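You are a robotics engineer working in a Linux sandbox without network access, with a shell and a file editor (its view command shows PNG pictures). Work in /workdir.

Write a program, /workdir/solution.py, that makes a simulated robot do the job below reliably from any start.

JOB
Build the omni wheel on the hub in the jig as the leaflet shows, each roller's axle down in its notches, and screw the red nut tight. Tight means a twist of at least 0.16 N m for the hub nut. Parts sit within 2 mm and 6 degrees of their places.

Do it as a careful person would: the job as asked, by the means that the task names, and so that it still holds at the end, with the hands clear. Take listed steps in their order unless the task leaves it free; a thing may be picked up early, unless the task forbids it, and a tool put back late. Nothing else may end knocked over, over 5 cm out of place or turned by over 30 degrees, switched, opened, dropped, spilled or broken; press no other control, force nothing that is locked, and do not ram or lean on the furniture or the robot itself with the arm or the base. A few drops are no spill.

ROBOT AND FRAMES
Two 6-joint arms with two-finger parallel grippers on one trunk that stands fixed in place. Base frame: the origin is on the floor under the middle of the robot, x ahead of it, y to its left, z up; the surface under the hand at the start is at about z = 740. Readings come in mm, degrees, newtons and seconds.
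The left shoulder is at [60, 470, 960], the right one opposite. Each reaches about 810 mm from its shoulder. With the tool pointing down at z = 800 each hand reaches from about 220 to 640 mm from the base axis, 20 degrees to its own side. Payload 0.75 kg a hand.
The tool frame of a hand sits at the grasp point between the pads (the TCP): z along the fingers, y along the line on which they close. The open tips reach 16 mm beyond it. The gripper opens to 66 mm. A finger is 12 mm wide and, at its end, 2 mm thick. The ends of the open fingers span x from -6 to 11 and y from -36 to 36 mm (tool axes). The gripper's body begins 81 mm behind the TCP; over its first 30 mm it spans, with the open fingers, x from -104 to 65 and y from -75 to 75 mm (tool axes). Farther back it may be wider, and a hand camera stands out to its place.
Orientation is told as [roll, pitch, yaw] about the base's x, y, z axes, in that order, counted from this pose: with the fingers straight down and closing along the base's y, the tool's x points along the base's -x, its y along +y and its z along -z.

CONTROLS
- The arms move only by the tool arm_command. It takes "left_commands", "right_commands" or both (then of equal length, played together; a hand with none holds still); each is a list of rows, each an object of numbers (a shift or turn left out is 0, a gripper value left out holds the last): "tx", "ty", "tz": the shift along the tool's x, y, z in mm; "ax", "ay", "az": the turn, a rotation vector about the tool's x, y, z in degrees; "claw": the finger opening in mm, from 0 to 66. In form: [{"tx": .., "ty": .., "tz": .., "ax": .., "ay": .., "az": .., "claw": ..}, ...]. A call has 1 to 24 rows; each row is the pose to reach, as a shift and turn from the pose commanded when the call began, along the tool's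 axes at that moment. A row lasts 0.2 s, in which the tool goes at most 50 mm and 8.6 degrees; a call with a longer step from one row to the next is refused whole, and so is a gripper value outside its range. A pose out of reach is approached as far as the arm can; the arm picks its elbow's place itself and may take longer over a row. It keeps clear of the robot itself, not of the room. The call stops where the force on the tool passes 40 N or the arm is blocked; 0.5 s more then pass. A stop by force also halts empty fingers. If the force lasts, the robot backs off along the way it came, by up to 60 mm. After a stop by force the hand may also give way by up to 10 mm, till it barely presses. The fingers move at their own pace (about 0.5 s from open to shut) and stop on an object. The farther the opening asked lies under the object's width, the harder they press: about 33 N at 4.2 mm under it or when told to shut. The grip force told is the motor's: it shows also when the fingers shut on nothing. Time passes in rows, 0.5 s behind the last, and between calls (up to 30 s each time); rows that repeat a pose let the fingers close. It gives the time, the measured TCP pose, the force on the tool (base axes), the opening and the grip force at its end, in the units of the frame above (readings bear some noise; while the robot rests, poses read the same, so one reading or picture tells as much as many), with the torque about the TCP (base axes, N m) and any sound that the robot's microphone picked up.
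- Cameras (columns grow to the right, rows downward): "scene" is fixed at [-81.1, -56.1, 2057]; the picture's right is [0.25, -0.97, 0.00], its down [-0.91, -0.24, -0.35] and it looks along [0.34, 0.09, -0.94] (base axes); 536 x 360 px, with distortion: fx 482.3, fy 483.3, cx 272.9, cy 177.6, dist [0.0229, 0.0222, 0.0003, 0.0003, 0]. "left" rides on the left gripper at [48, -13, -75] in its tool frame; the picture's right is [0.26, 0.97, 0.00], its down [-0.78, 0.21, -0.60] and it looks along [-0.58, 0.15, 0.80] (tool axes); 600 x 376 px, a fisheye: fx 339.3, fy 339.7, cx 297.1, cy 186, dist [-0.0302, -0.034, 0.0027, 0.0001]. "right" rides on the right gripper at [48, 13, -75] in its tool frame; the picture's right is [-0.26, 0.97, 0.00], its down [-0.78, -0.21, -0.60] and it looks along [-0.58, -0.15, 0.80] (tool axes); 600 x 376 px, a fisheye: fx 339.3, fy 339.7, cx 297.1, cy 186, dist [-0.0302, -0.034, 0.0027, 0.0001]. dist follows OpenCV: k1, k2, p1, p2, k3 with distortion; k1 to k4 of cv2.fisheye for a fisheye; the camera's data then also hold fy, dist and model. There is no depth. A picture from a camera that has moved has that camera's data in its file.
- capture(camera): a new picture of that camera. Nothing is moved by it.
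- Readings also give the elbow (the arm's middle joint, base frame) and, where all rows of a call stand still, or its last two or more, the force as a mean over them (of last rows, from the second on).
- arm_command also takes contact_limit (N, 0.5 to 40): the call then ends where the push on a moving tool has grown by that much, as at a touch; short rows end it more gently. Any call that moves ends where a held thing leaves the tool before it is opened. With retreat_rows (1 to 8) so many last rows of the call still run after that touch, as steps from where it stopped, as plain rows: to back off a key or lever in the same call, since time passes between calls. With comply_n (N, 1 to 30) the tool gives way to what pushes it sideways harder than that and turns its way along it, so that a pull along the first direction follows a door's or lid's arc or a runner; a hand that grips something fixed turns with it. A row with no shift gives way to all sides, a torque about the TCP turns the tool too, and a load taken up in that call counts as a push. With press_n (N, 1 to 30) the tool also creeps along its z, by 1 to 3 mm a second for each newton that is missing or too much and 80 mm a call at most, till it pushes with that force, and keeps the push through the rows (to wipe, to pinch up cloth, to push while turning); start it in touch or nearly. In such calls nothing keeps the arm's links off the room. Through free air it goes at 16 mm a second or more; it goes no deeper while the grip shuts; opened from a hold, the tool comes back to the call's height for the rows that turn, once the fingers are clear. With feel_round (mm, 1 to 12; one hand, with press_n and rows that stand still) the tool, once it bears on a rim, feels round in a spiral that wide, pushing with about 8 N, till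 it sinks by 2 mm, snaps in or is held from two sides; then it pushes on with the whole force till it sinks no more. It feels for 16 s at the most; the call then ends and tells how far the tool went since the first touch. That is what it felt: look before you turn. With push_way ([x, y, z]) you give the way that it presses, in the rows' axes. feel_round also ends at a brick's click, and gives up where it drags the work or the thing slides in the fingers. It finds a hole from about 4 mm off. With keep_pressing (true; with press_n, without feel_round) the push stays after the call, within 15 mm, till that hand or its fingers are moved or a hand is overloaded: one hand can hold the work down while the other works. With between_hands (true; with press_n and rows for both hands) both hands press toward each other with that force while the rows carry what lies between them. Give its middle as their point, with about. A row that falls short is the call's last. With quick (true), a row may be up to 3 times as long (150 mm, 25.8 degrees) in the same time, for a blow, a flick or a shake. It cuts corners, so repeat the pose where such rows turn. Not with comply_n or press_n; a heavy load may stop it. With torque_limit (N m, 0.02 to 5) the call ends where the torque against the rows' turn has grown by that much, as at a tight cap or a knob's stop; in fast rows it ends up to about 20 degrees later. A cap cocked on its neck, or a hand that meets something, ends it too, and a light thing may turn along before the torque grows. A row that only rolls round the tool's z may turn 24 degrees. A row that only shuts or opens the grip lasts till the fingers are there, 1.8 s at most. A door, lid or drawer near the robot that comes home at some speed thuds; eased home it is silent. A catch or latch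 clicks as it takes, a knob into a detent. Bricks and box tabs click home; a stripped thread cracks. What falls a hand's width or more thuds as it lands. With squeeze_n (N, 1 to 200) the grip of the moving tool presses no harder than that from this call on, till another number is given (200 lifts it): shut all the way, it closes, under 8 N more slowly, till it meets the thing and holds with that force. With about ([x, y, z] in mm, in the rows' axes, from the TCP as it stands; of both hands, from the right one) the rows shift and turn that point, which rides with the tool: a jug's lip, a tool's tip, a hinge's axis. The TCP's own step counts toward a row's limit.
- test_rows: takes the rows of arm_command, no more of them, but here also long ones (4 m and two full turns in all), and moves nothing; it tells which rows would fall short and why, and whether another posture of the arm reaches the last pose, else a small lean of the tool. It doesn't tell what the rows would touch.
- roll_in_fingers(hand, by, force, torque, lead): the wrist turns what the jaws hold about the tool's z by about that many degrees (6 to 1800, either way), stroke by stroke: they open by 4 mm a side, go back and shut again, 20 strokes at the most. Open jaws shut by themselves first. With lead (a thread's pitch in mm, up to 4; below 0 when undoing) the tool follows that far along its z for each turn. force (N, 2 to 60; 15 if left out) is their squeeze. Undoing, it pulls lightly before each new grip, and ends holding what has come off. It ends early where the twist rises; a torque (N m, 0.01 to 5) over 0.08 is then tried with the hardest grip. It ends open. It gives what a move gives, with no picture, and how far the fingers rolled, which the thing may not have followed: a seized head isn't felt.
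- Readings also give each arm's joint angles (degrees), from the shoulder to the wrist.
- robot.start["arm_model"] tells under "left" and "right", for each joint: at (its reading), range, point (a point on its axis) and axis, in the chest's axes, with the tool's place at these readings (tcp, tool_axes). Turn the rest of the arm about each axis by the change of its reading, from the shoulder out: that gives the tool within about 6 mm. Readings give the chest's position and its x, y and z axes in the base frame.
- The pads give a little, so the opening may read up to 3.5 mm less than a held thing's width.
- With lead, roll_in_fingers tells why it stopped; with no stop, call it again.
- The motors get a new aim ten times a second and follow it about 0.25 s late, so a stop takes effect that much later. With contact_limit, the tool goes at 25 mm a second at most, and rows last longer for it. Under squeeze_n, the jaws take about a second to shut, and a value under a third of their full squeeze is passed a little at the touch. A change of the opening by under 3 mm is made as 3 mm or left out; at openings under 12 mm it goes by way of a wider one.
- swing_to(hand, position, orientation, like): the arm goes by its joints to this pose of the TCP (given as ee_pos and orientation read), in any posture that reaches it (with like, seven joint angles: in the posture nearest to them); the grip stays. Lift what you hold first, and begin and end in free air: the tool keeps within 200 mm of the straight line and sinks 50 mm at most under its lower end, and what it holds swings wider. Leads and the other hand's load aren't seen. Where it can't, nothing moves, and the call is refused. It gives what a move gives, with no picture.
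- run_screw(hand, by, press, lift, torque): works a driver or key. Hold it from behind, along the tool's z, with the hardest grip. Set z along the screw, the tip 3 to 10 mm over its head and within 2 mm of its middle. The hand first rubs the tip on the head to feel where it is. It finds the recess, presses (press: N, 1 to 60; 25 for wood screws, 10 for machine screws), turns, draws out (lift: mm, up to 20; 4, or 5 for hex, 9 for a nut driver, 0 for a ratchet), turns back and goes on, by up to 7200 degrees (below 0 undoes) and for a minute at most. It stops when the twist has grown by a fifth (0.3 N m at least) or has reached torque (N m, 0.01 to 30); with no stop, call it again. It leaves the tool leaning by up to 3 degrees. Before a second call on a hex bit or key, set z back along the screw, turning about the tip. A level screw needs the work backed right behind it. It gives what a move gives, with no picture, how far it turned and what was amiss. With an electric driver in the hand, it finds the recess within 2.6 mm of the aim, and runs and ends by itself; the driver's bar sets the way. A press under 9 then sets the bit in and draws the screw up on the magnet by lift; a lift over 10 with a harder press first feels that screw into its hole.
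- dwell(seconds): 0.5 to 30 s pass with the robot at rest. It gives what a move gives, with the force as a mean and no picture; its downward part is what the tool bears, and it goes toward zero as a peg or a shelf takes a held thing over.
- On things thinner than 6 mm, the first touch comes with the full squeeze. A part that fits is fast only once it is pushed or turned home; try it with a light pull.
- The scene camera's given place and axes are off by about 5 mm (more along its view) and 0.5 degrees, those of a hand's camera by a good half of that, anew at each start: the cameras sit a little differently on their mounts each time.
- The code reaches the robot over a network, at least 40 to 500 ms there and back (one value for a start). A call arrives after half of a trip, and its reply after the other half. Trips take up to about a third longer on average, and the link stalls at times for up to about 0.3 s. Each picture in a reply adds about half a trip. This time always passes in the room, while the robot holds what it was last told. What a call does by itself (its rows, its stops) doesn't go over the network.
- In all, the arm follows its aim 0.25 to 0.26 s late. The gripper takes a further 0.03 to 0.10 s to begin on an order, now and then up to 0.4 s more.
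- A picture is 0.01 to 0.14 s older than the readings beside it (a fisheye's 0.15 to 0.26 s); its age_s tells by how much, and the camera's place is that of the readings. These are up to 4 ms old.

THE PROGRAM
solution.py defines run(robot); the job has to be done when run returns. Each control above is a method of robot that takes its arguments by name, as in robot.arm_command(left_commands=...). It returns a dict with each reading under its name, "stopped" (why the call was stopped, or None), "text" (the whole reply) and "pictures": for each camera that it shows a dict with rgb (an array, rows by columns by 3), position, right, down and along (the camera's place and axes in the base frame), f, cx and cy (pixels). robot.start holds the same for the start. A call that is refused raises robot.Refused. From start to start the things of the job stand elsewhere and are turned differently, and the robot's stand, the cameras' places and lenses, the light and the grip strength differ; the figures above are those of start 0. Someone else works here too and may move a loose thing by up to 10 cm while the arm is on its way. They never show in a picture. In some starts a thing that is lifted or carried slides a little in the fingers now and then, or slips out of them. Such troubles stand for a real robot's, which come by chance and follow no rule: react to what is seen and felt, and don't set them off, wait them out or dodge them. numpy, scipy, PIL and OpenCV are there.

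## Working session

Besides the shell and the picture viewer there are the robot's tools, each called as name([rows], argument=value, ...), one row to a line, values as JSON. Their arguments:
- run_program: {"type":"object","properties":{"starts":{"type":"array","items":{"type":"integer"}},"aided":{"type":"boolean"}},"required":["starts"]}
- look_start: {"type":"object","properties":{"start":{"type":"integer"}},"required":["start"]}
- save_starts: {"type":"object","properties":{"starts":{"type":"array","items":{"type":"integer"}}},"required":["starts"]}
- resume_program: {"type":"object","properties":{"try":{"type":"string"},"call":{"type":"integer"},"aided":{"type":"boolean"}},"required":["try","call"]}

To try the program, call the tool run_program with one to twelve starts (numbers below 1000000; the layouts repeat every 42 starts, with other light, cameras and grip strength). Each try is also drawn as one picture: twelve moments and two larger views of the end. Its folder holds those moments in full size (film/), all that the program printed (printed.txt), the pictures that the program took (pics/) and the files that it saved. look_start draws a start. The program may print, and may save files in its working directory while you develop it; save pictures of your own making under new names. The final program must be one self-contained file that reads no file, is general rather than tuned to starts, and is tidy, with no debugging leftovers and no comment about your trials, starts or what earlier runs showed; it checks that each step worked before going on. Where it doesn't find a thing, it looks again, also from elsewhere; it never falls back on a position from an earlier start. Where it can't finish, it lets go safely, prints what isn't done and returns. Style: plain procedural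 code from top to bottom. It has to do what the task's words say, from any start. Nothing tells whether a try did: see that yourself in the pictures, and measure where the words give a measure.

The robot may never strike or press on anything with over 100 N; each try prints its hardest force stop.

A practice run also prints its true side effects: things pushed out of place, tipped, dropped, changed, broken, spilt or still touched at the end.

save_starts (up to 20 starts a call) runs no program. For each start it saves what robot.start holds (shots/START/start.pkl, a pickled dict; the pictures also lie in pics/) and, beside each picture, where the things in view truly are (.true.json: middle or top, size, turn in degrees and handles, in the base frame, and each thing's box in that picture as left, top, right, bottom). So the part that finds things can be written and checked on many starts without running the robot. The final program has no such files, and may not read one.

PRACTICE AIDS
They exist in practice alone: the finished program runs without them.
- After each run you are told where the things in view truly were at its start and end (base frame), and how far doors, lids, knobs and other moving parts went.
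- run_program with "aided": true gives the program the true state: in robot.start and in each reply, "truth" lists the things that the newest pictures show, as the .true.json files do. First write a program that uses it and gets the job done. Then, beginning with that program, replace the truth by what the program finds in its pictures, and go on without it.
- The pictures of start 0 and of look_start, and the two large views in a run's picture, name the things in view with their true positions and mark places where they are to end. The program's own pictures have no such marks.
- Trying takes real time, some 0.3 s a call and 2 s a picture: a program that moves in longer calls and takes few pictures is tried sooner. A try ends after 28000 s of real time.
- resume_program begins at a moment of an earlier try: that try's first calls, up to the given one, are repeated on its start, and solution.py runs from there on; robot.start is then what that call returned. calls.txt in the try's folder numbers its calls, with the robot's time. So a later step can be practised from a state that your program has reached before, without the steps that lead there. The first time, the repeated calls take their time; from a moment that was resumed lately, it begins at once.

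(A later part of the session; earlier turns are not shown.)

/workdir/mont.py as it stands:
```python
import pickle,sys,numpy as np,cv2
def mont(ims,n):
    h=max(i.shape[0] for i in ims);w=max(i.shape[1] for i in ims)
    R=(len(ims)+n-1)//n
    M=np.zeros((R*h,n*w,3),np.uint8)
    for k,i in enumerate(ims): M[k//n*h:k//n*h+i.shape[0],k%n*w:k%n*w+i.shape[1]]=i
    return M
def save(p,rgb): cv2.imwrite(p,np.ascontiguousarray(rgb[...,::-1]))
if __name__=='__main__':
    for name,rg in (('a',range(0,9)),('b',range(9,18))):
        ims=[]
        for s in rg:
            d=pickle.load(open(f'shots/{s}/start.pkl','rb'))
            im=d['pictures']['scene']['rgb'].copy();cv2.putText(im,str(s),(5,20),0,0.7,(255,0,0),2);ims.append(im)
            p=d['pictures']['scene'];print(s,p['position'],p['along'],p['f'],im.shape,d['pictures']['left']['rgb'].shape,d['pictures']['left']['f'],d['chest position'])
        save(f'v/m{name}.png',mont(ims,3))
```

```bash
cd /workdir; cat > lib0.py <<'E'
import numpy as np, pickle, cv2, time
from scipy.spatial.transform import Rotation as Rot
R0=np.diag([-1.,1,-1])
def rpy(r,p,y): return Rot.from_euler('xyz',[r,p,y],degrees=True).as_matrix()@R0
def to_rpy(R): return Rot.from_matrix(R@R0).as_euler('xyz',degrees=True)
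class B: pass
def init(robot):
    b=B(); b.robot=robot; b.last=robot.start; b.cmd={}; b.log=[]
    for h in ('left','right'): b.cmd[h]=meas(b,h)
    return b
def meas(b,h): return np.array(b.last[h+'_ee_pos'],float), rpy(*b.last[h+'_orientation'])
def go(b,h,p,R,claw=None,step=40,astep=7,hold=0,**kw):
    p=np.array(p,float)
    while True:
        p0,Rc=b.cmd[h]
        d=Rc.T@(p-p0); rv=Rot.from_matrix(Rc.T@R).as_rotvec(degrees=True)
        n=max(1,int(np.ceil(max(np.linalg.norm(d)/step,np.linalg.norm(rv)/astep))))
        m=min(n,24-hold)
        rows=[]
        for i in list(range(1,m+1))+[m]*hold:
            f=i/n
            r=dict(zip(('tx','ty','tz','ax','ay','az'),map(float,np.r_[d*f,rv*f])))
            if claw is not None: r['claw']=claw
            rows.append(r)
        b.last=b.robot.arm_command(**{h+'_commands':rows},**kw)
        b.cmd[h]=(p0+Rc@d*m/n, Rc@Rot.from_rotvec(rv*m/n,degrees=True).as_matrix())
        if m==n or b.last['stopped']: break
    pm,Rm=meas(b,h)
    print('go',h,np.round(p,1),'err',np.round(pm-p,1),np.round(Rot.from_matrix(Rm@R.T).as_rotvec(degrees=True),1),'F',b.last[h+'_force'],'stop',b.last['stopped'],'t',b.last['time_s'],list(b.last['pictures']) if 'pictures' in b.last else None)
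    return b.last
def cap(b,c,tag=''):
    r=b.robot.capture(camera=c)
    b.log.append(dict(tag=tag,cam=c,r=r,cmd={k:v for k,v in b.cmd.items()},last={k:v for k,v in b.last.items() if k!='pictures'}))
    return r
def dump(b): pickle.dump(b.log,open('log.pkl','wb'))
E
cat > body.py <<'E'
def run(robot):
    b=init(robot)
    print([a for a in dir(robot) if not a.startswith('_')])
    T=robot.start['truth']; print(type(T), str(T)[:300])
    r=go(b,'right',[400,-140,1000],rpy(0,0,0)); print(r['text']); print(r.keys())
    r=cap(b,'right','a'); print(r['text']); print(r.keys())
    # leaflet
    go(b,'left',[300,300,1000],rpy(0,0,0))
    for y in (100,0,-100):
        go(b,'right',[540,y,960],rpy(0,-30,0)); cap(b,'right','leaf')
    for (x,y) in ((440,30),(354,-203),(511,-94),(287,-59),(362,-50)):
        go(b,'right',[x,y,920],rpy(0,0,0))
        for z in (880,840) if x==440 else (850,800,780):
            go(b,'right',[x+10,y,z],rpy(0,0,0)); cap(b,'right','part')
        go(b,'right',[x,y,920],rpy(0,0,0))
    dump(b)
E
cat lib0.py body.py > solution.py
```

```text
(no output)
```

run_program(starts=[0], aided=true)

```text
start 0: the program ran to its end; ended at 50 s after 47 calls; force stops 0; side effects: none; picture: runs/004_start0/film.png
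truly, at the start (base frame, mm): notched plate middle [354.0, -203.0, 747.0], turned -7.0 degrees; star plate middle [511.0, -94.0, 748.0], turned 75.0 degrees; rubber roller middle [399.0, 320.0, 752.0], turned -122.0 degrees; rubber roller middle [576.0, 162.0, 752.0], turned 13.0 degrees; rubber roller middle [362.0, -50.0, 752.0], turned 2.0 degrees; rubber roller middle [278.0, 309.0, 752.0], turned -11.0 degrees; rubber roller middle [307.0, -5.0, 752.0], turned 162.0 degrees; rubber roller middle [418.0, 219.0, 761.0], turned 142.0 degrees; rubber roller middle [527.0, 77.0, 752.0], turned 63.0 degrees; rubber roller middle [647.0, 276.0, 752.0], turned -48.0 degrees; hub nut middle [287.0, -59.0, 747.0], turned -79.0 degrees; wheel hub middle [440.0, 30.0, 782.0], turned -90.0 degrees; parts board middle [430.0, 205.0, 746.0], turned -90.0 degrees; red lead middle [393.0, -415.0, 743.0]; red plug middle [486.0, -391.0, 746.0], turned -90.0 degrees; red plug middle [486.0, -439.0, 746.0], turned -90.0 degrees
truly, at the end (base frame, mm): notched plate middle [354.0, -203.0, 747.0], turned -7.0 degrees; star plate middle [511.0, -94.0, 748.0], turned 75.0 degrees; rubber roller middle [399.0, 320.0, 752.0], turned -122.0 degrees; rubber roller middle [576.0, 162.0, 752.0], turned 13.0 degrees; rubber roller middle [362.0, -50.0, 752.0], turned 2.0 degrees; rubber roller middle [278.0, 309.0, 752.0], turned -11.0 degrees; rubber roller middle [307.0, -5.0, 752.0], turned 162.0 degrees; rubber roller middle [418.0, 219.0, 761.0], turned 142.0 degrees; rubber roller middle [527.0, 77.0, 752.0], turned 63.0 degrees; rubber roller middle [647.0, 276.0, 752.0], turned -48.0 degrees; hub nut middle [287.0, -59.0, 747.0], turned -79.0 degrees; parts board middle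 [430.0, 205.0, 746.0], turned -90.0 degrees; wheel hub middle [440.0, 30.0, 782.0], turned -90.0 degrees; red lead middle [393.0, -415.0, 743.0]; red plug middle [486.0, -391.0, 746.0], turned -90.0 degrees; red plug middle [486.0, -439.0, 746.0], turned -90.0 degrees
0. 880.] err [ -96.  -130.    56.5] [ 0.3 16.   0.3] F [1.3, 1.6, 3.6] stop None t 12.9 []
go right [450.  30. 840.] err [-104.9 -132.1   58.1] [ 0.3 15.9 -0. ] F [1.3, 2.3, 4.3] stop None t 14.7 []
go right [440.  30. 920.] err [ -87.2 -132.6   39.1] [-1.1 17.3 -0. ] F [1.8, 2.2, -5.6] stop None t 16.6 []
go right [ 354. -203.  920.] err [ -79.6 -129.8   74. ] [ 0.5 16.4 -0.1] F [8.6, 4.2, -0.3] stop None t 18.9 []
go right [ 364. -203.  850.] err [ -99.2 -133.5   79.9] [ 0.6 15.7 -0.2] F [0.9, -0.9, 3.4] stop None t 20.1 []
go right [ 364. -203.  800.] err [-113.1 -131.6   81.6] [ 0.6 15.7 -0.1] F [-0.1, -1.0, 3.6] stop None t 21.8 []
go right [ 364. -203.  780.] err [-118.5 -130.9   81.7] [ 0.6 15.7 -0.1] F [1.0, 0.5, 4.4] stop None t 23.3 []
go right [ 354. -203.  920.] err [ -85.  -132.7   70. ] [ 0.3 17.1  0.2] F [1.7, 2.0, -5.2] stop None t 25.4 []
go right [511. -94. 920.] err [ -88.1 -135.3   34.1] [ 0.3 16.3 -0. ] F [-10.3, -6.4, -2.1] stop None t 27.3 []
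go right [521. -94. 850.] err [-105.9 -131.9   39. ] [ 0.4 15.9 -0.3] F [0.4, 0.7, 3.8] stop None t 28.5 []
go right [521. -94. 800.] err [-119.1 -129.9   40.2] [ 0.5 15.8 -0.2] F [0.4, 0.6, 4.1] stop None t 30.2 []
go right [521. -94. 780.] err [-123.6 -130.3   40.3] [ 0.5 15.8 -0.2] F [1.5, 0.8, 4.1] stop None t 31.7 []
go right [511. -94. 920.] err [ -91.3 -131.3   19.7] [-0.3 17.7  0.1] F [1.2, 1.7, -6.0] stop None t 33.8 []
go right [287. -59. 920.] err [ -74.5 -131.8   92.8] [-0.3 16.2  0. ] F [6.0, 8.8, 1.4] stop None t 35.8 []
go right [297. -59. 850.] err [ -96.2 -131.5  100.5] [ 0.5 15.6 -0.2] F [1.8, -0.2, 4.9] stop None t 37.1 []
go right [297. -59. 800.] err [-109.9 -130.3  101.4] [ 0.5 15.6 -0.2] F [0.7, 0.8, 4.6] stop None t 38.8 []
go right [297. -59. 780.] err [-114.7 -129.9  101.2] [ 0.5 15.6 -0.2] F [-0.2, 0.5, 3.2] stop None t 40.3 []
go right [287. -59. 920.] err [ -79.6 -131.7   88.9] [-0.6 16.8  0.1] F [1.5, 2.3, -4.6] stop None t 42.5 []
go right [362. -50. 920.] err [ -83.2 -132.    74.5] [ 0.2 16.2 -0.1] F [-6.7, -6.2, -3.1] stop None t 43.7 []
go right [372. -50. 850.] err [ -99.9 -131.9   80. ] [ 0.4 15.7 -0.2] F [0.7, 0.4, 3.8] stop None t 44.9 []
go right [372. -50. 800.] err [-111.8 -132.    80.8] [ 0.5 15.7 -0.2] F [0.0, 1.0, 4.1] stop None t 46.6 []
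go right [372. -50. 780.] err [-117.4 -130.    81.5] [ 0.5 15.7 -0.1] F [2.0, 1.0, 4.5] stop None t 48.1 []
go right [362. -50. 920.] err [ -84.2 -131.9   65.1] [-0.6 17.1  0.1] F [0.9, 1.8, -6.0] stop None t 50.2 []
```

```bash
cd /workdir; ls runs/004_start0 runs/004_start0/pics; head -c 6000 runs/004_start0/printed.txt; head -20 runs/004_start0/calls.txt | cut -c1-300
```

```text
runs/004_start0:
calls.txt
film
film.png
log.pkl
pics
printed.txt
solution.py

runs/004_start0/pics:
000_left.json
000_left.png
000_right.json
000_right.png
000_scene.json
000_scene.png
002_right.json
002_right.png
006_right.json
006_right.png
008_right.json
008_right.png
010_right.json
010_right.png
014_right.json
014_right.png
016_right.json
016_right.png
021_right.json
021_right.png
023_right.json
023_right.png
025_right.json
025_right.png
030_right.json
030_right.png
032_right.json
032_right.png
035_right.json
035_right.png
040_right.json
040_right.png
042_right.json
042_right.png
044_right.json
044_right.png
049_right.json
049_right.png
051_right.json
051_right.png
054_right.json
054_right.png
['Refused', 'start']
<class 'list'> [{'name': 'notched plate', 'centre': [354.0, -203.0, 747.0], 'size': [117.0, 117.0, 15.0], 'yaw': -7.0, 'tilt': 0, 'foot_top_z': [740.0, 755.0]}, {'name': 'star plate', 'centre': [511.0, -94.0, 748.0], 'size': [117.0, 117.0, 17.0], 'yaw': 75.0, 'tilt': 0, 'foot_top_z': [740.0, 757.0]}, {'name': 'rub
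go right [ 400. -140. 1000.] err [-3.3 -3.1  0.5] [-0.1  0.2 -0.2] F [-10.2, -8.6, -1.9] stop None t 1.3 []
time_s: 1.3
left_ee_pos: [324.8, 140.3, 1057.7]
left_orientation: [0.8, 0.6, -0.2]
left_force: [1.6, -2.7, 2.4]
left_wrist_torque: [0.03, 0.13, 0.01]
left_gripper_width: 66.0
left_gripper_force: 0.0
left_joint angles: [51.3, 13.3, 0.0, 73.0, 0.0, 94.7, 51.1]
left_elbow: [138.9, 371.1, 1237.8]
right_ee_pos: [396.7, -143.1, 1000.5]
right_orientation: [-0.1, 0.2, -0.2]
right_force: [-10.2, -8.6, -1.9]
right_wrist_torque: [-0.25, 0.1, -0.03]
right_gripper_width: 66.0
right_gripper_force: 0.1
right_joint angles: [44.1, 22.7, 0.0, 69.9, 0.1, 87.6, 44.2]
right_elbow: [182.0, -351.0, 1213.9]
right joints allow a turn about the tool's z of: [130.0, -220.0]
chest position: [-0.2, -0.0, 959.9]
chest axes: [[1.0, 0.0, 0.0], [0.0, 1.0, 0.0], [0.0, 0.0, 1.0]]
dict_keys(['stopped', 'text', 'time_s', 'left_ee_pos', 'left_orientation', 'left_force', 'left_wrist_torque', 'left_gripper_width', 'left_gripper_force', 'left_joint angles', 'left_elbow', 'right_ee_pos', 'right_orientation', 'right_force', 'right_wrist_torque', 'right_gripper_width', 'right_gripper_force', 'right_joint angles', 'right_elbow', "right joints allow a turn about the tool's z of", 'chest position', 'chest axes', 'truth', 'pictures'])
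taken
dict_keys(['stopped', 'text', 'taken', 'truth', 'pictures'])
go left [ 300.  300. 1000.] err [ 2.  -1.4 -0.7] [-0.1  0.2  0.2] F [8.3, -6.1, 2.3] stop None t 3.6 []
go right [540. 100. 960.] err [ -76.8 -131.3   23.5] [ 0.2 16.6  0.1] F [-5.0, -6.6, -0.7] stop None t 5.4 []
go right [540.   0. 960.] err [ -75.5 -132.1   12.8] [-0.6 17.3 -0.4] F [12.2, 11.8, 1.1] stop None t 7.5 []
go right [ 540. -100.  960.] err [ -75.2 -130.6   14.5] [-0.3 17.4 -0.2] F [12.3, 7.7, 1.2] stop None t 9.4 []
go right [440.  30. 920.] err [ -85.6 -130.8   52.8] [-0.2 16.1  0.4] F [-10.0, -10.8, -3.5] stop None t 11.7 []
go right [450.  30. 880.] err [ -96.  -130.    56.5] [ 0.3 16.   0.3] F [1.3, 1.6, 3.6] stop None t 12.9 []
go right [450.  30. 840.] err [-104.9 -132.1   58.1] [ 0.3 15.9 -0. ] F [1.3, 2.3, 4.3] stop None t 14.7 []
go right [440.  30. 920.] err [ -87.2 -132.6   39.1] [-1.1 17.3 -0. ] F [1.8, 2.2, -5.6] stop None t 16.6 []
go right [ 354. -203.  920.] err [ -79.6 -129.8   74. ] [ 0.5 16.4 -0.1] F [8.6, 4.2, -0.3] stop None t 18.9 []
go right [ 364. -203.  850.] err [ -99.2 -133.5   79.9] [ 0.6 15.7 -0.2] F [0.9, -0.9, 3.4] stop None t 20.1 []
go right [ 364. -203.  800.] err [-113.1 -131.6   81.6] [ 0.6 15.7 -0.1] F [-0.1, -1.0, 3.6] stop None t 21.8 []
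go right [ 364. -203.  780.] err [-118.5 -130.9   81.7] [ 0.6 15.7 -0.1] F [1.0, 0.5, 4.4] stop None t 23.3 []
go right [ 354. -203.  920.] err [ -85.  -132.7   70. ] [ 0.3 17.1  0.2] F [1.7, 2.0, -5.2] stop None t 25.4 []
go right [511. -94. 920.] err [ -88.1 -135.3   34.1] [ 0.3 16.3 -0. ] F [-10.3, -6.4, -2.1] stop None t 27.3 []
go right [521. -94. 850.] err [-105.9 -131.9   39. ] [ 0.4 15.9 -0.3] F [0.4, 0.7, 3.8] stop None t 28.5 []
go right [521. -94. 800.] err [-119.1 -129.9   40.2] [ 0.5 15.8 -0.2] F [0.4, 0.6, 4.1] stop None t 30.2 []
go right [521. -94. 780.] err [-123.6 -130.3   40.3] [ 0.5 15.8 -0.2] F [1.5, 0.8, 4.1] stop None t 31.7 []
go right [511. -94. 920.] err [ -91.3 -131.3   19.7] [-0.3 17.7  0.1] F [1.2, 1.7, -6.0] stop None t 33.8 []
go right [287. -59. 920.] err [ -74.5 -131.8   92.8] [-0.3 16.2  0. ] F [6.0, 8.8, 1.4] stop None t 35.8 []
go right [297. -59. 850.] err [ -96.2 -131.5  100.5] [ 0.5 15.6 -0.2] F [1.8, -0.2, 4.9] stop None t 37.1 []
go right [297. -59. 800.] err [-109.9 -130.3  101.4] [ 0.5 15.6 -0.2] F [0.7, 0.8, 4.6] stop None t 38.8 []
go right [297. -59. 780.] err [-114.7 -129.9  101.2] [ 0.5 15.6 -0.2] F [-0.2, 0.5, 3.2] stop None t 40.3 []
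go right [287. -59. 920.] err [ -79.6 -131.7   88.9] [-0.6 16.8  0.1] F [1.5, 2.3, -4.6] stop None t 42.5 []
go right [362. -50. 920.] err [ -83.2 -132.    74.5] [ 0.2 16.2 -0.1] F [-6.7, -6.2, -3.1] stop None t 43.7 []
go right [372. -50. 850.] err [ -99.9 -131.9   80. ] [ 0.4 15.7 -0.2] F [0.7, 0.4, 3.8] stop None t 44.9 []
go right [372. -50. 800.] err [-111.8 -132.    80.8] [ 0.5 15.7 -0.2] F [0.0, 1.0, 4.1] stop None t 46.6 []
go right [372. -50. 780.] err [-117.4 -130.    81.5] [ 0.5 15.7 -0.1] F [2.0, 1.0, 4.5] stop None t 48.1 []
go right [362. -50. 920.] err [ -84.2 -131.9   65.1] [-0.6 17.1  0.1] F [0.9, 1.8, -6.0] stop None t 50.2 []
1 1.3 s arm_command
2 1.6 s capture
3 3.6 s arm_command
4 5.4 s arm_command
5 5.8 s capture
6 7.5 s arm_command
7 7.8 s capture
8 9.4 s arm_command
9 9.7 s capture
10 11.7 s arm_command
11 12.9 s arm_command
12 13.2 s capture
13 14.7 s arm_command
14 15.0 s capture
15 16.6 s arm_command
16 18.9 s arm_command
17 20.1 s arm_command
18 20.4 s capture
19 21.8 s arm_command
20 22.1 s capture
```

View /workdir/runs/004_start0/film.png

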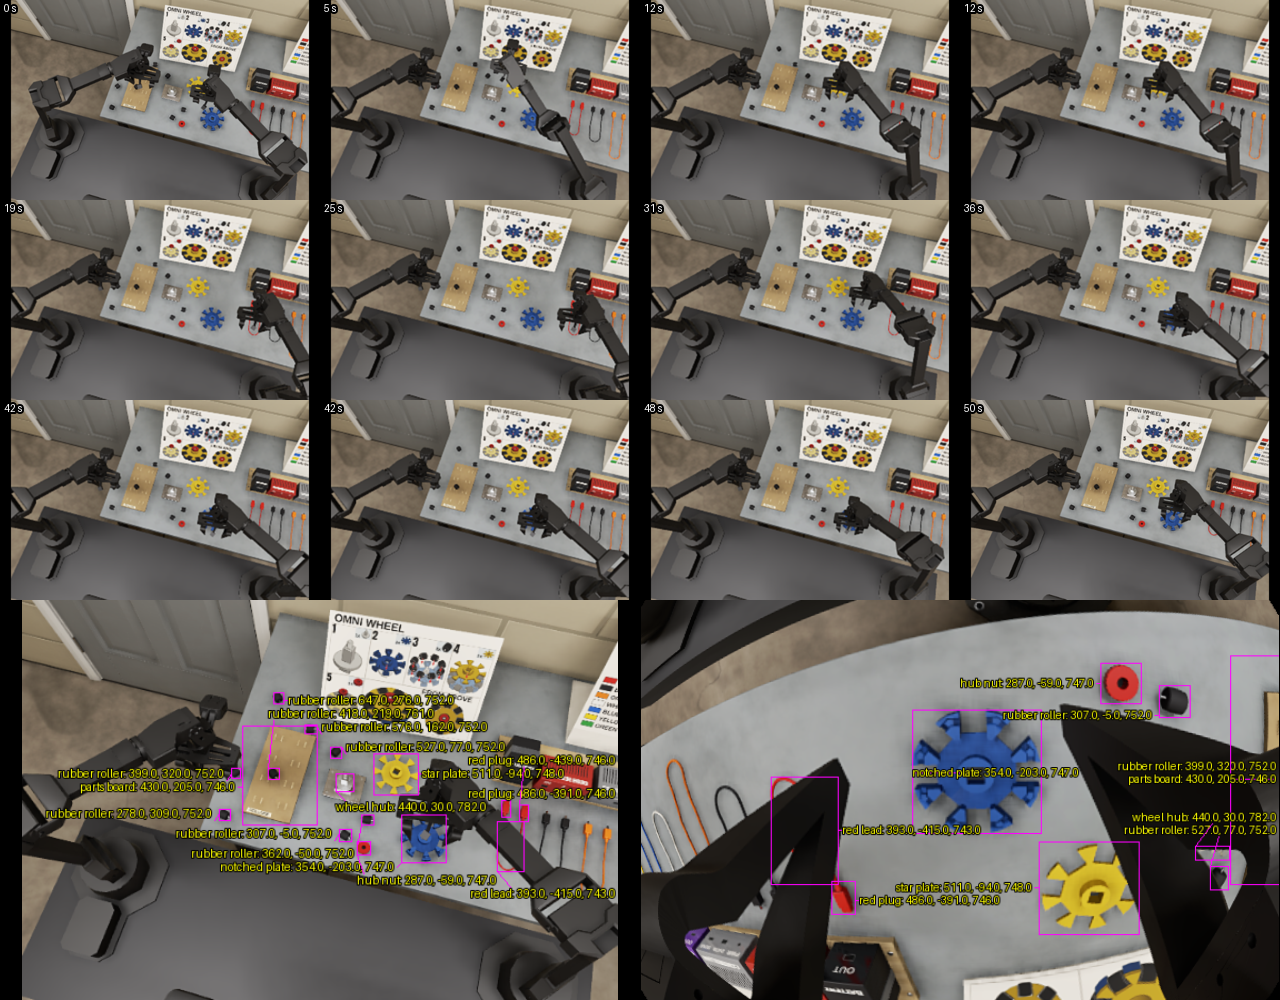

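```bash
cd /workdir; cat > lib0.py <<'E'
import numpy as np, pickle, cv2, time
from scipy.spatial.transform import Rotation as Rot
R0=np.diag([-1.,1,-1])
SH={'left':np.array([60.,470,960]),'right':np.array([60.,-470,960])}
def rpy(r,p,y): return Rot.from_euler('xyz',[r,p,y],degrees=True).as_matrix()@R0
def to_rpy(R): return Rot.from_matrix(R@R0).as_euler('xyz',degrees=True)
def rv(v): return Rot.from_rotvec(v,degrees=True).as_matrix()
def wd(h,p,R): return np.linalg.norm(np.array(p)-200*R[:,2]-SH[h])
def lean(h,p,yaw,lim=585,mn=0):
    d=np.array(p,float)-SH[h]; d[2]=0; d/=np.linalg.norm(d)
    ax=np.cross(d,[0,0,1.])
    for a in np.arange(mn,70,0.5):
        R=rv(ax*a)@rpy(0,0,yaw)
        if wd(h,p,R)<=lim: return R
    return R
class B: pass
def init(robot):
    b=B(); b.robot=robot; b.last=robot.start; b.cmd={}; b.log=[]
    for h in ('left','right'): b.cmd[h]=meas(b,h)
    return b
def meas(b,h): return np.array(b.last[h+'_ee_pos'],float), rpy(*b.last[h+'_orientation'])
def extra(r): return [l for l in r['text'].split('\n') if not l.startswith(('left_','right_','chest','time_s','right joints','left joints'))]
def rep(b,h,what):
    p,R=b.cmd[h]; pm,Rm=meas(b,h)
    print(what,h,np.round(p,1),'err',np.round(pm-p,1),np.round(Rot.from_matrix(Rm@R.T).as_rotvec(degrees=True),1),'F',b.last[h+'_force'],'w',b.last[h+'_gripper_width'],b.last[h+'_gripper_force'],'t',b.last['time_s'],extra(b.last))
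def swing(b,h,p,R,**kw):
    b.last=b.robot.swing_to(hand=h,position=[float(x) for x in p],orientation=[float(x) for x in to_rpy(R)],**kw)
    b.cmd[h]=(np.array(p,float),R); rep(b,h,'swing')
def go(b,h,p,R,claw=None,step=40,astep=7,hold=0,**kw):
    p=np.array(p,float)
    while True:
        p0,Rc=b.cmd[h]
        d=Rc.T@(p-p0); rv=Rot.from_matrix(Rc.T@R).as_rotvec(degrees=True)
        n=max(1,int(np.ceil(max(np.linalg.norm(d)/step,np.linalg.norm(rv)/astep))))
        m=min(n,24-hold)
        rows=[]
        for i in list(range(1,m+1))+[m]*hold:
            f=i/n
            r=dict(zip(('tx','ty','tz','ax','ay','az'),map(float,np.r_[d*f,rv*f])))
            if claw is not None: r['claw']=claw
            rows.append(r)
        b.last=b.robot.arm_command(**{h+'_commands':rows},**kw)
        b.cmd[h]=(p0+Rc@d*m/n, Rc@Rot.from_rotvec(rv*m/n,degrees=True).as_matrix())
        if m==n or b.last['stopped']: break
    rep(b,h,'go')
    return b.last
def cap(b,c,tag=''):
    r=b.robot.capture(camera=c)
    b.log.append(dict(tag=tag,cam=c,r=r,cmd={k:v for k,v in b.cmd.items()},last={k:v for k,v in b.last.items() if k!='pictures'}))
    return r
def dump(b): pickle.dump(b.log,open('log.pkl','wb'))
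E
cat > body.py <<'E'
def run(robot):
    b=init(robot)
    h='right'
    swing(b,'left',[300,350,1000],rpy(0,0,0))
    swing(b,h,[400,-140,1000],rpy(0,0,0))
    for y,z in ((-10,950),(-100,950),(-10,880),(-100,880)):
        go(b,h,[640,y,z],rpy(0,-25,15),hold=2); cap(b,h,'leaf')
    for (x,y,zs) in ((354,-203,(850,800,780)),(511,-94,(850,800,780)),(287,-59,(800,775)),(362,-50,(810,785))):
        go(b,h,[x,y,920],lean(h,[x,y,920],0))
        for z in zs:
            p=[x+10,y,z]
            go(b,h,p,lean(h,p,0),hold=2); cap(b,h,'part')
        go(b,h,[x,y,920],lean(h,[x,y,920],0))
    for p in ([440,30,880],[440,30,845],[410,10,810]):
        go(b,h,p,lean(h,p,30,mn=15),hold=2); cap(b,h,'hub')
    go(b,h,[380,-50,900],rpy(0,0,0))
    go(b,h,[340,-203,900],rpy(0,0,0))
    for p in ([320,-203,790],[290,-203,770]):
        go(b,h,p,rpy(0,-30,0),hold=2); cap(b,h,'side')
    go(b,h,[340,-203,900],rpy(0,0,0))
    go(b,h,[340,-203,900],rpy(0,0,0),claw=0,hold=4); cap(b,h,'shut')
    dump(b)
E
cat lib0.py body.py > solution.py
```

```text
(no output)
```

run_program(starts=[0], aided=true)

```text
start 0: the program ran to its end; ended at 67 s after 53 calls; force stops 0; side effects: none; picture: runs/005_start0/film.png
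truly, at the start (base frame, mm): notched plate middle [354.0, -203.0, 747.0], turned -7.0 degrees; star plate middle [511.0, -94.0, 748.0], turned 75.0 degrees; rubber roller middle [399.0, 320.0, 752.0], turned -122.0 degrees; rubber roller middle [576.0, 162.0, 752.0], turned 13.0 degrees; rubber roller middle [362.0, -50.0, 752.0], turned 2.0 degrees; rubber roller middle [278.0, 309.0, 752.0], turned -11.0 degrees; rubber roller middle [307.0, -5.0, 752.0], turned 162.0 degrees; rubber roller middle [418.0, 219.0, 761.0], turned 142.0 degrees; rubber roller middle [527.0, 77.0, 752.0], turned 63.0 degrees; rubber roller middle [647.0, 276.0, 752.0], turned -48.0 degrees; hub nut middle [287.0, -59.0, 747.0], turned -79.0 degrees; wheel hub middle [440.0, 30.0, 782.0], turned -90.0 degrees; parts board middle [430.0, 205.0, 746.0], turned -90.0 degrees; red lead middle [393.0, -415.0, 743.0]; red plug middle [486.0, -391.0, 746.0], turned -90.0 degrees; red plug middle [486.0, -439.0, 746.0], turned -90.0 degrees
truly, at the end (base frame, mm): notched plate middle [354.0, -203.0, 747.0], turned -7.0 degrees; star plate middle [511.0, -94.0, 748.0], turned 75.0 degrees; rubber roller middle [399.0, 320.0, 752.0], turned -122.0 degrees; rubber roller middle [576.0, 162.0, 752.0], turned 13.0 degrees; rubber roller middle [362.0, -50.0, 752.0], turned 2.0 degrees; rubber roller middle [278.0, 309.0, 752.0], turned -11.0 degrees; rubber roller middle [307.0, -5.0, 752.0], turned 162.0 degrees; rubber roller middle [418.0, 219.0, 761.0], turned 142.0 degrees; rubber roller middle [527.0, 77.0, 752.0], turned 63.0 degrees; rubber roller middle [647.0, 276.0, 752.0], turned -48.0 degrees; hub nut middle [287.0, -59.0, 747.0], turned -79.0 degrees; parts board middle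 [430.0, 205.0, 746.0], turned -90.0 degrees; red lead middle [393.0, -415.0, 743.0]; red plug middle [486.0, -391.0, 746.0], turned -90.0 degrees; wheel hub middle [440.0, 30.0, 782.0], turned -90.0 degrees; black lead middle [388.0, -520.0, 743.0]
81.5] [-2.9 13.1 -6.9] F [0.9, 2.3, -4.9] w 66.0 0.1 t 22.5 []
go right [511. -94. 920.] err [-133.3  -50.3   47.9] [-2.3 13.  -7.3] F [-8.4, -7.7, -2.8] w 66.0 0.0 t 24.4 []
go right [521. -94. 850.] err [-145.9  -51.9   51.9] [-1.9 12.3 -7.4] F [2.0, 1.5, 3.6] w 66.0 0.1 t 26.0 []
go right [521. -94. 800.] err [-155.3  -53.7   53.3] [-2.  12.3 -7.4] F [1.9, 1.5, 3.9] w 66.0 0.0 t 28.1 []
go right [521. -94. 780.] err [-159.4  -53.1   52.8] [-1.8 12.3 -7.7] F [1.7, -0.1, 4.4] w 66.0 0.0 t 30.0 []
go right [511. -94. 920.] err [-134.9  -48.9   36.1] [-3.3 13.7 -7.1] F [0.9, 1.3, -5.1] w 66.0 0.0 t 32.1 []
go right [287. -59. 920.] err [-118.3  -21.4   83.9] [-3.9 12.5 -7.3] F [0.4, 1.7, -5.6] w 66.0 0.0 t 34.1 []
go right [297. -59. 800.] err [-145.   -23.8   99.3] [-2.1 11.9 -7.5] F [0.7, 0.5, 4.8] w 66.0 0.1 t 36.1 []
go right [297. -59. 775.] err [-149.8  -23.8  100. ] [-2.1 11.9 -7.5] F [1.0, 1.1, 4.9] w 66.0 0.1 t 38.1 []
go right [287. -59. 920.] err [-121.8  -20.    84.6] [-3.7 12.7 -7.2] F [-0.4, 3.3, -5.1] w 66.0 0.0 t 40.2 []
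go right [362. -50. 920.] err [-123.3  -32.2   78.7] [-2.4 12.4 -7.6] F [-5.8, -9.6, -4.2] w 66.0 0.0 t 41.4 []
go right [372. -50. 810.] err [-141.7  -34.4   82. ] [-2.2 12.  -7.5] F [0.6, 0.3, 4.4] w 66.0 0.0 t 43.2 []
go right [372. -50. 785.] err [-147.9  -33.3   82.9] [-2.1 12.  -7.5] F [0.9, 1.1, 4.1] w 66.0 0.0 t 45.1 []
go right [362. -50. 920.] err [-122.9  -29.5   65.5] [-3.7 13.1 -7.2] F [1.4, 1.9, -5.9] w 66.0 0.0 t 47.2 []
go right [440.  30. 880.] err [-124.4  -41.    57.8] [-2.6 12.6 -7.3] F [-6.8, -11.1, -0.9] w 66.0 0.2 t 49.5 []
go right [440.  30. 845.] err [-126.3  -41.3   63.4] [-1.9 12.2 -7.6] F [1.0, 0.4, 4.2] w 66.0 0.2 t 51.4 []
go right [410.  10. 810.] err [-137.8  -39.7   56.9] [-3.6 12.6 -7.3] F [6.8, 13.8, -2.9] w 66.0 0.1 t 53.5 []
go right [380. -50. 900.] err [-125.2  -31.9   62.9] [-3.7 13.  -7.1] F [0.5, 1.3, -5.3] w 66.0 0.1 t 55.8 []
go right [ 340. -203.  900.] err [-140.2  -22.6   90. ] [-2.6 12.5 -7.2] F [4.8, 7.8, 0.8] w 66.0 0.0 t 57.4 []
go right [ 320. -203.  790.] err [-165.   -24.8  101.6] [-1.9 12.4 -7.4] F [0.4, 0.6, 4.8] w 66.0 0.0 t 59.6 []
go right [ 290. -203.  770.] err [-166.7  -22.2  107.3] [-1.9 12.2 -7.2] F [1.1, 1.2, 4.5] w 66.0 0.0 t 61.5 []
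go right [ 340. -203.  900.] err [-143.   -29.3   91.6] [-2.3 12.1 -7.1] F [-3.9, -5.7, -2.9] w 66.0 0.0 t 63.9 []
go right [ 340. -203.  900.] err [-143.1  -28.7   92. ] [-2.2 12.5 -7. ] F [-2.0, -3.0, 0.0] w 0.0 23.0 t 66.1 []
```

```bash
cd /workdir; head -8 runs/005_start0/printed.txt; python3 -c "
import pickle
L=pickle.load(open('runs/005_start0/log.pkl','rb'))
for l in L[:4]: print(l['last']['right_joint angles'], l['last']['right_ee_pos'], l['last']['right_orientation'])
"
```

```text
swing left [ 300.  350. 1000.] err [-0.6 -1.4 -4.6] [ 0.5  0.9 -0.1] F [8.2, -5.3, 2.1] w 66.0 0.1 t 1.8 []
swing right [ 400. -140. 1000.] err [-2.1 -2.9 -7.2] [-0.8  0.8 -0.2] F [-9.2, -8.9, -4.0] w 66.0 0.1 t 3.0 []
go right [640. -10. 950.] err [-121.1  -64.2   13. ] [-2.3 13.2 -7.2] F [-5.9, -5.0, 0.4] w 66.0 0.1 t 4.8 ['right hand out of reach, approached as far as the arm can: row 4 (row 4: the arm is stretched; short by 17.0 mm and 2.0 degrees)']
go right [ 640. -100.  950.] err [-128.6  -64.2    8. ] [-3.2 14.1 -7.7] F [17.0, 12.4, 1.5] w 66.0 0.1 t 7.3 []
go right [640. -10. 880.] err [-136.2  -65.7   18. ] [-2.5 13.2 -7.2] F [-11.8, -10.6, -0.6] w 66.0 0.0 t 9.6 []
go right [ 640. -100.  880.] err [-145.5  -66.7   11.2] [-3.2 14.  -7.7] F [14.3, 10.5, -2.2] w 66.0 0.1 t 11.9 []
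go right [ 354. -203.  920.] err [-136.3  -26.9   86. ] [-2.6 12.4 -7.1] F [6.3, 7.0, 0.4] w 66.0 0.1 t 14.8 []
go right [ 364. -203.  850.] err [-154.   -31.    90.1] [-2.1 12.  -7.4] F [0.7, 0.8, 4.9] w 66.0 0.2 t 16.4 []
[42.9, 57.9, 0.0, 14.6, -6.4, 97.7, 33.8] [518.9, -74.2, 963.0] [0.4, -11.6, 7.6]
[36.1, 33.3, 0.0, 61.3, -5.6, 76.4, 29.6] [511.4, -164.2, 958.0] [-0.4, -10.6, 7.4]
[43.8, 47.5, 0.0, 47.4, -6.8, 75.7, 37.2] [503.8, -75.7, 898.0] [0.2, -11.6, 7.7]
[37.0, 32.8, 0.0, 75.1, -6.3, 63.1, 32.0] [494.5, -166.7, 891.2] [-0.4, -10.7, 7.4]
```

```bash
cd /workdir; python3 - <<'E'
s=open('lib0.py').read()
s=s.replace("""    p=np.array(p,float)
    while True:""","""    p=np.array(p,float)
    assert wd(h,p,R)<600,(p,wd(h,p,R))
    while True:""").replace("        if m==n or b.last['stopped']: break","        if 'out of reach' in b.last['text']: b.cmd[h]=meas(b,h); break\n        if m==n or b.last['stopped']: break")
s=s.replace("def rep(b,h,what):\n","def rep(b,h,what):\n    if getattr(b,'quiet',0) and not extra(b.last): return\n")
open('lib0.py','w').write(s)
s=open('body.py').read()
s=s.replace("((-10,950),(-100,950),(-10,880),(-100,880))","((-10,950),(-130,950),(-10,880),(-130,880))").replace("go(b,h,[640,y,z],rpy(0,-25,15),hold=2)","go(b,h,[560,y,z],lean(h,[560,y,z],20,mn=20),hold=2)").replace("h='right'","h='right'; b.quiet=1")
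open('body.py','w').write(s)
E
cat lib0.py body.py > solution.py
```

```text
(no output)
```

run_program(starts=[0], aided=true)

```text
start 0: the program ran to its end; ended at 67 s after 53 calls; force stops 0; side effects: none; picture: runs/006_start0/film.png
truly, at the start (base frame, mm): notched plate middle [354.0, -203.0, 747.0], turned -7.0 degrees; star plate middle [511.0, -94.0, 748.0], turned 75.0 degrees; rubber roller middle [399.0, 320.0, 752.0], turned -122.0 degrees; rubber roller middle [576.0, 162.0, 752.0], turned 13.0 degrees; rubber roller middle [362.0, -50.0, 752.0], turned 2.0 degrees; rubber roller middle [278.0, 309.0, 752.0], turned -11.0 degrees; rubber roller middle [307.0, -5.0, 752.0], turned 162.0 degrees; rubber roller middle [418.0, 219.0, 761.0], turned 142.0 degrees; rubber roller middle [527.0, 77.0, 752.0], turned 63.0 degrees; rubber roller middle [647.0, 276.0, 752.0], turned -48.0 degrees; hub nut middle [287.0, -59.0, 747.0], turned -79.0 degrees; wheel hub middle [440.0, 30.0, 782.0], turned -90.0 degrees; parts board middle [430.0, 205.0, 746.0], turned -90.0 degrees; red lead middle [393.0, -415.0, 743.0]; red plug middle [486.0, -391.0, 746.0], turned -90.0 degrees; red plug middle [486.0, -439.0, 746.0], turned -90.0 degrees
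truly, at the end (base frame, mm): notched plate middle [354.0, -203.0, 747.0], turned -7.0 degrees; star plate middle [511.0, -94.0, 748.0], turned 75.0 degrees; rubber roller middle [399.0, 320.0, 752.0], turned -122.0 degrees; rubber roller middle [576.0, 162.0, 752.0], turned 13.0 degrees; rubber roller middle [362.0, -50.0, 752.0], turned 2.0 degrees; rubber roller middle [278.0, 309.0, 752.0], turned -11.0 degrees; rubber roller middle [307.0, -5.0, 752.0], turned 162.0 degrees; rubber roller middle [418.0, 219.0, 761.0], turned 142.0 degrees; rubber roller middle [527.0, 77.0, 752.0], turned 63.0 degrees; rubber roller middle [647.0, 276.0, 752.0], turned -48.0 degrees; hub nut middle [287.0, -59.0, 747.0], turned -79.0 degrees; red lead middle [393.0, -415.0, 743.0]; red plug middle [486.0, -391.0, 746.0], turned -90.0 degrees; wheel hub middle [440.0, 30.0, 782.0], turned -90.0 degrees; red plug middle [486.0, -439.0, 746.0], turned -90.0 degrees; parts board middle [430.0, 205.0, 746.0], turned -90.0 degrees
```

```bash
cd /workdir; python3 -c "
import pickle,cv2
from mont import *
L=pickle.load(open('runs/006_start0/log.pkl','rb'))
ims=[l['r']['pictures']['right']['rgb'] for l in L]
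print(len(ims))
save('v/a.png',mont([cv2.resize(i[::-1,::-1],None,fx=1.5,fy=1.5,interpolation=cv2.INTER_CUBIC) for i in ims[:4]],2))
save('v/b.png',mont(ims[4:16],3))
save('v/c.png',mont(ims[14:],3))
"
```

```text
20
```

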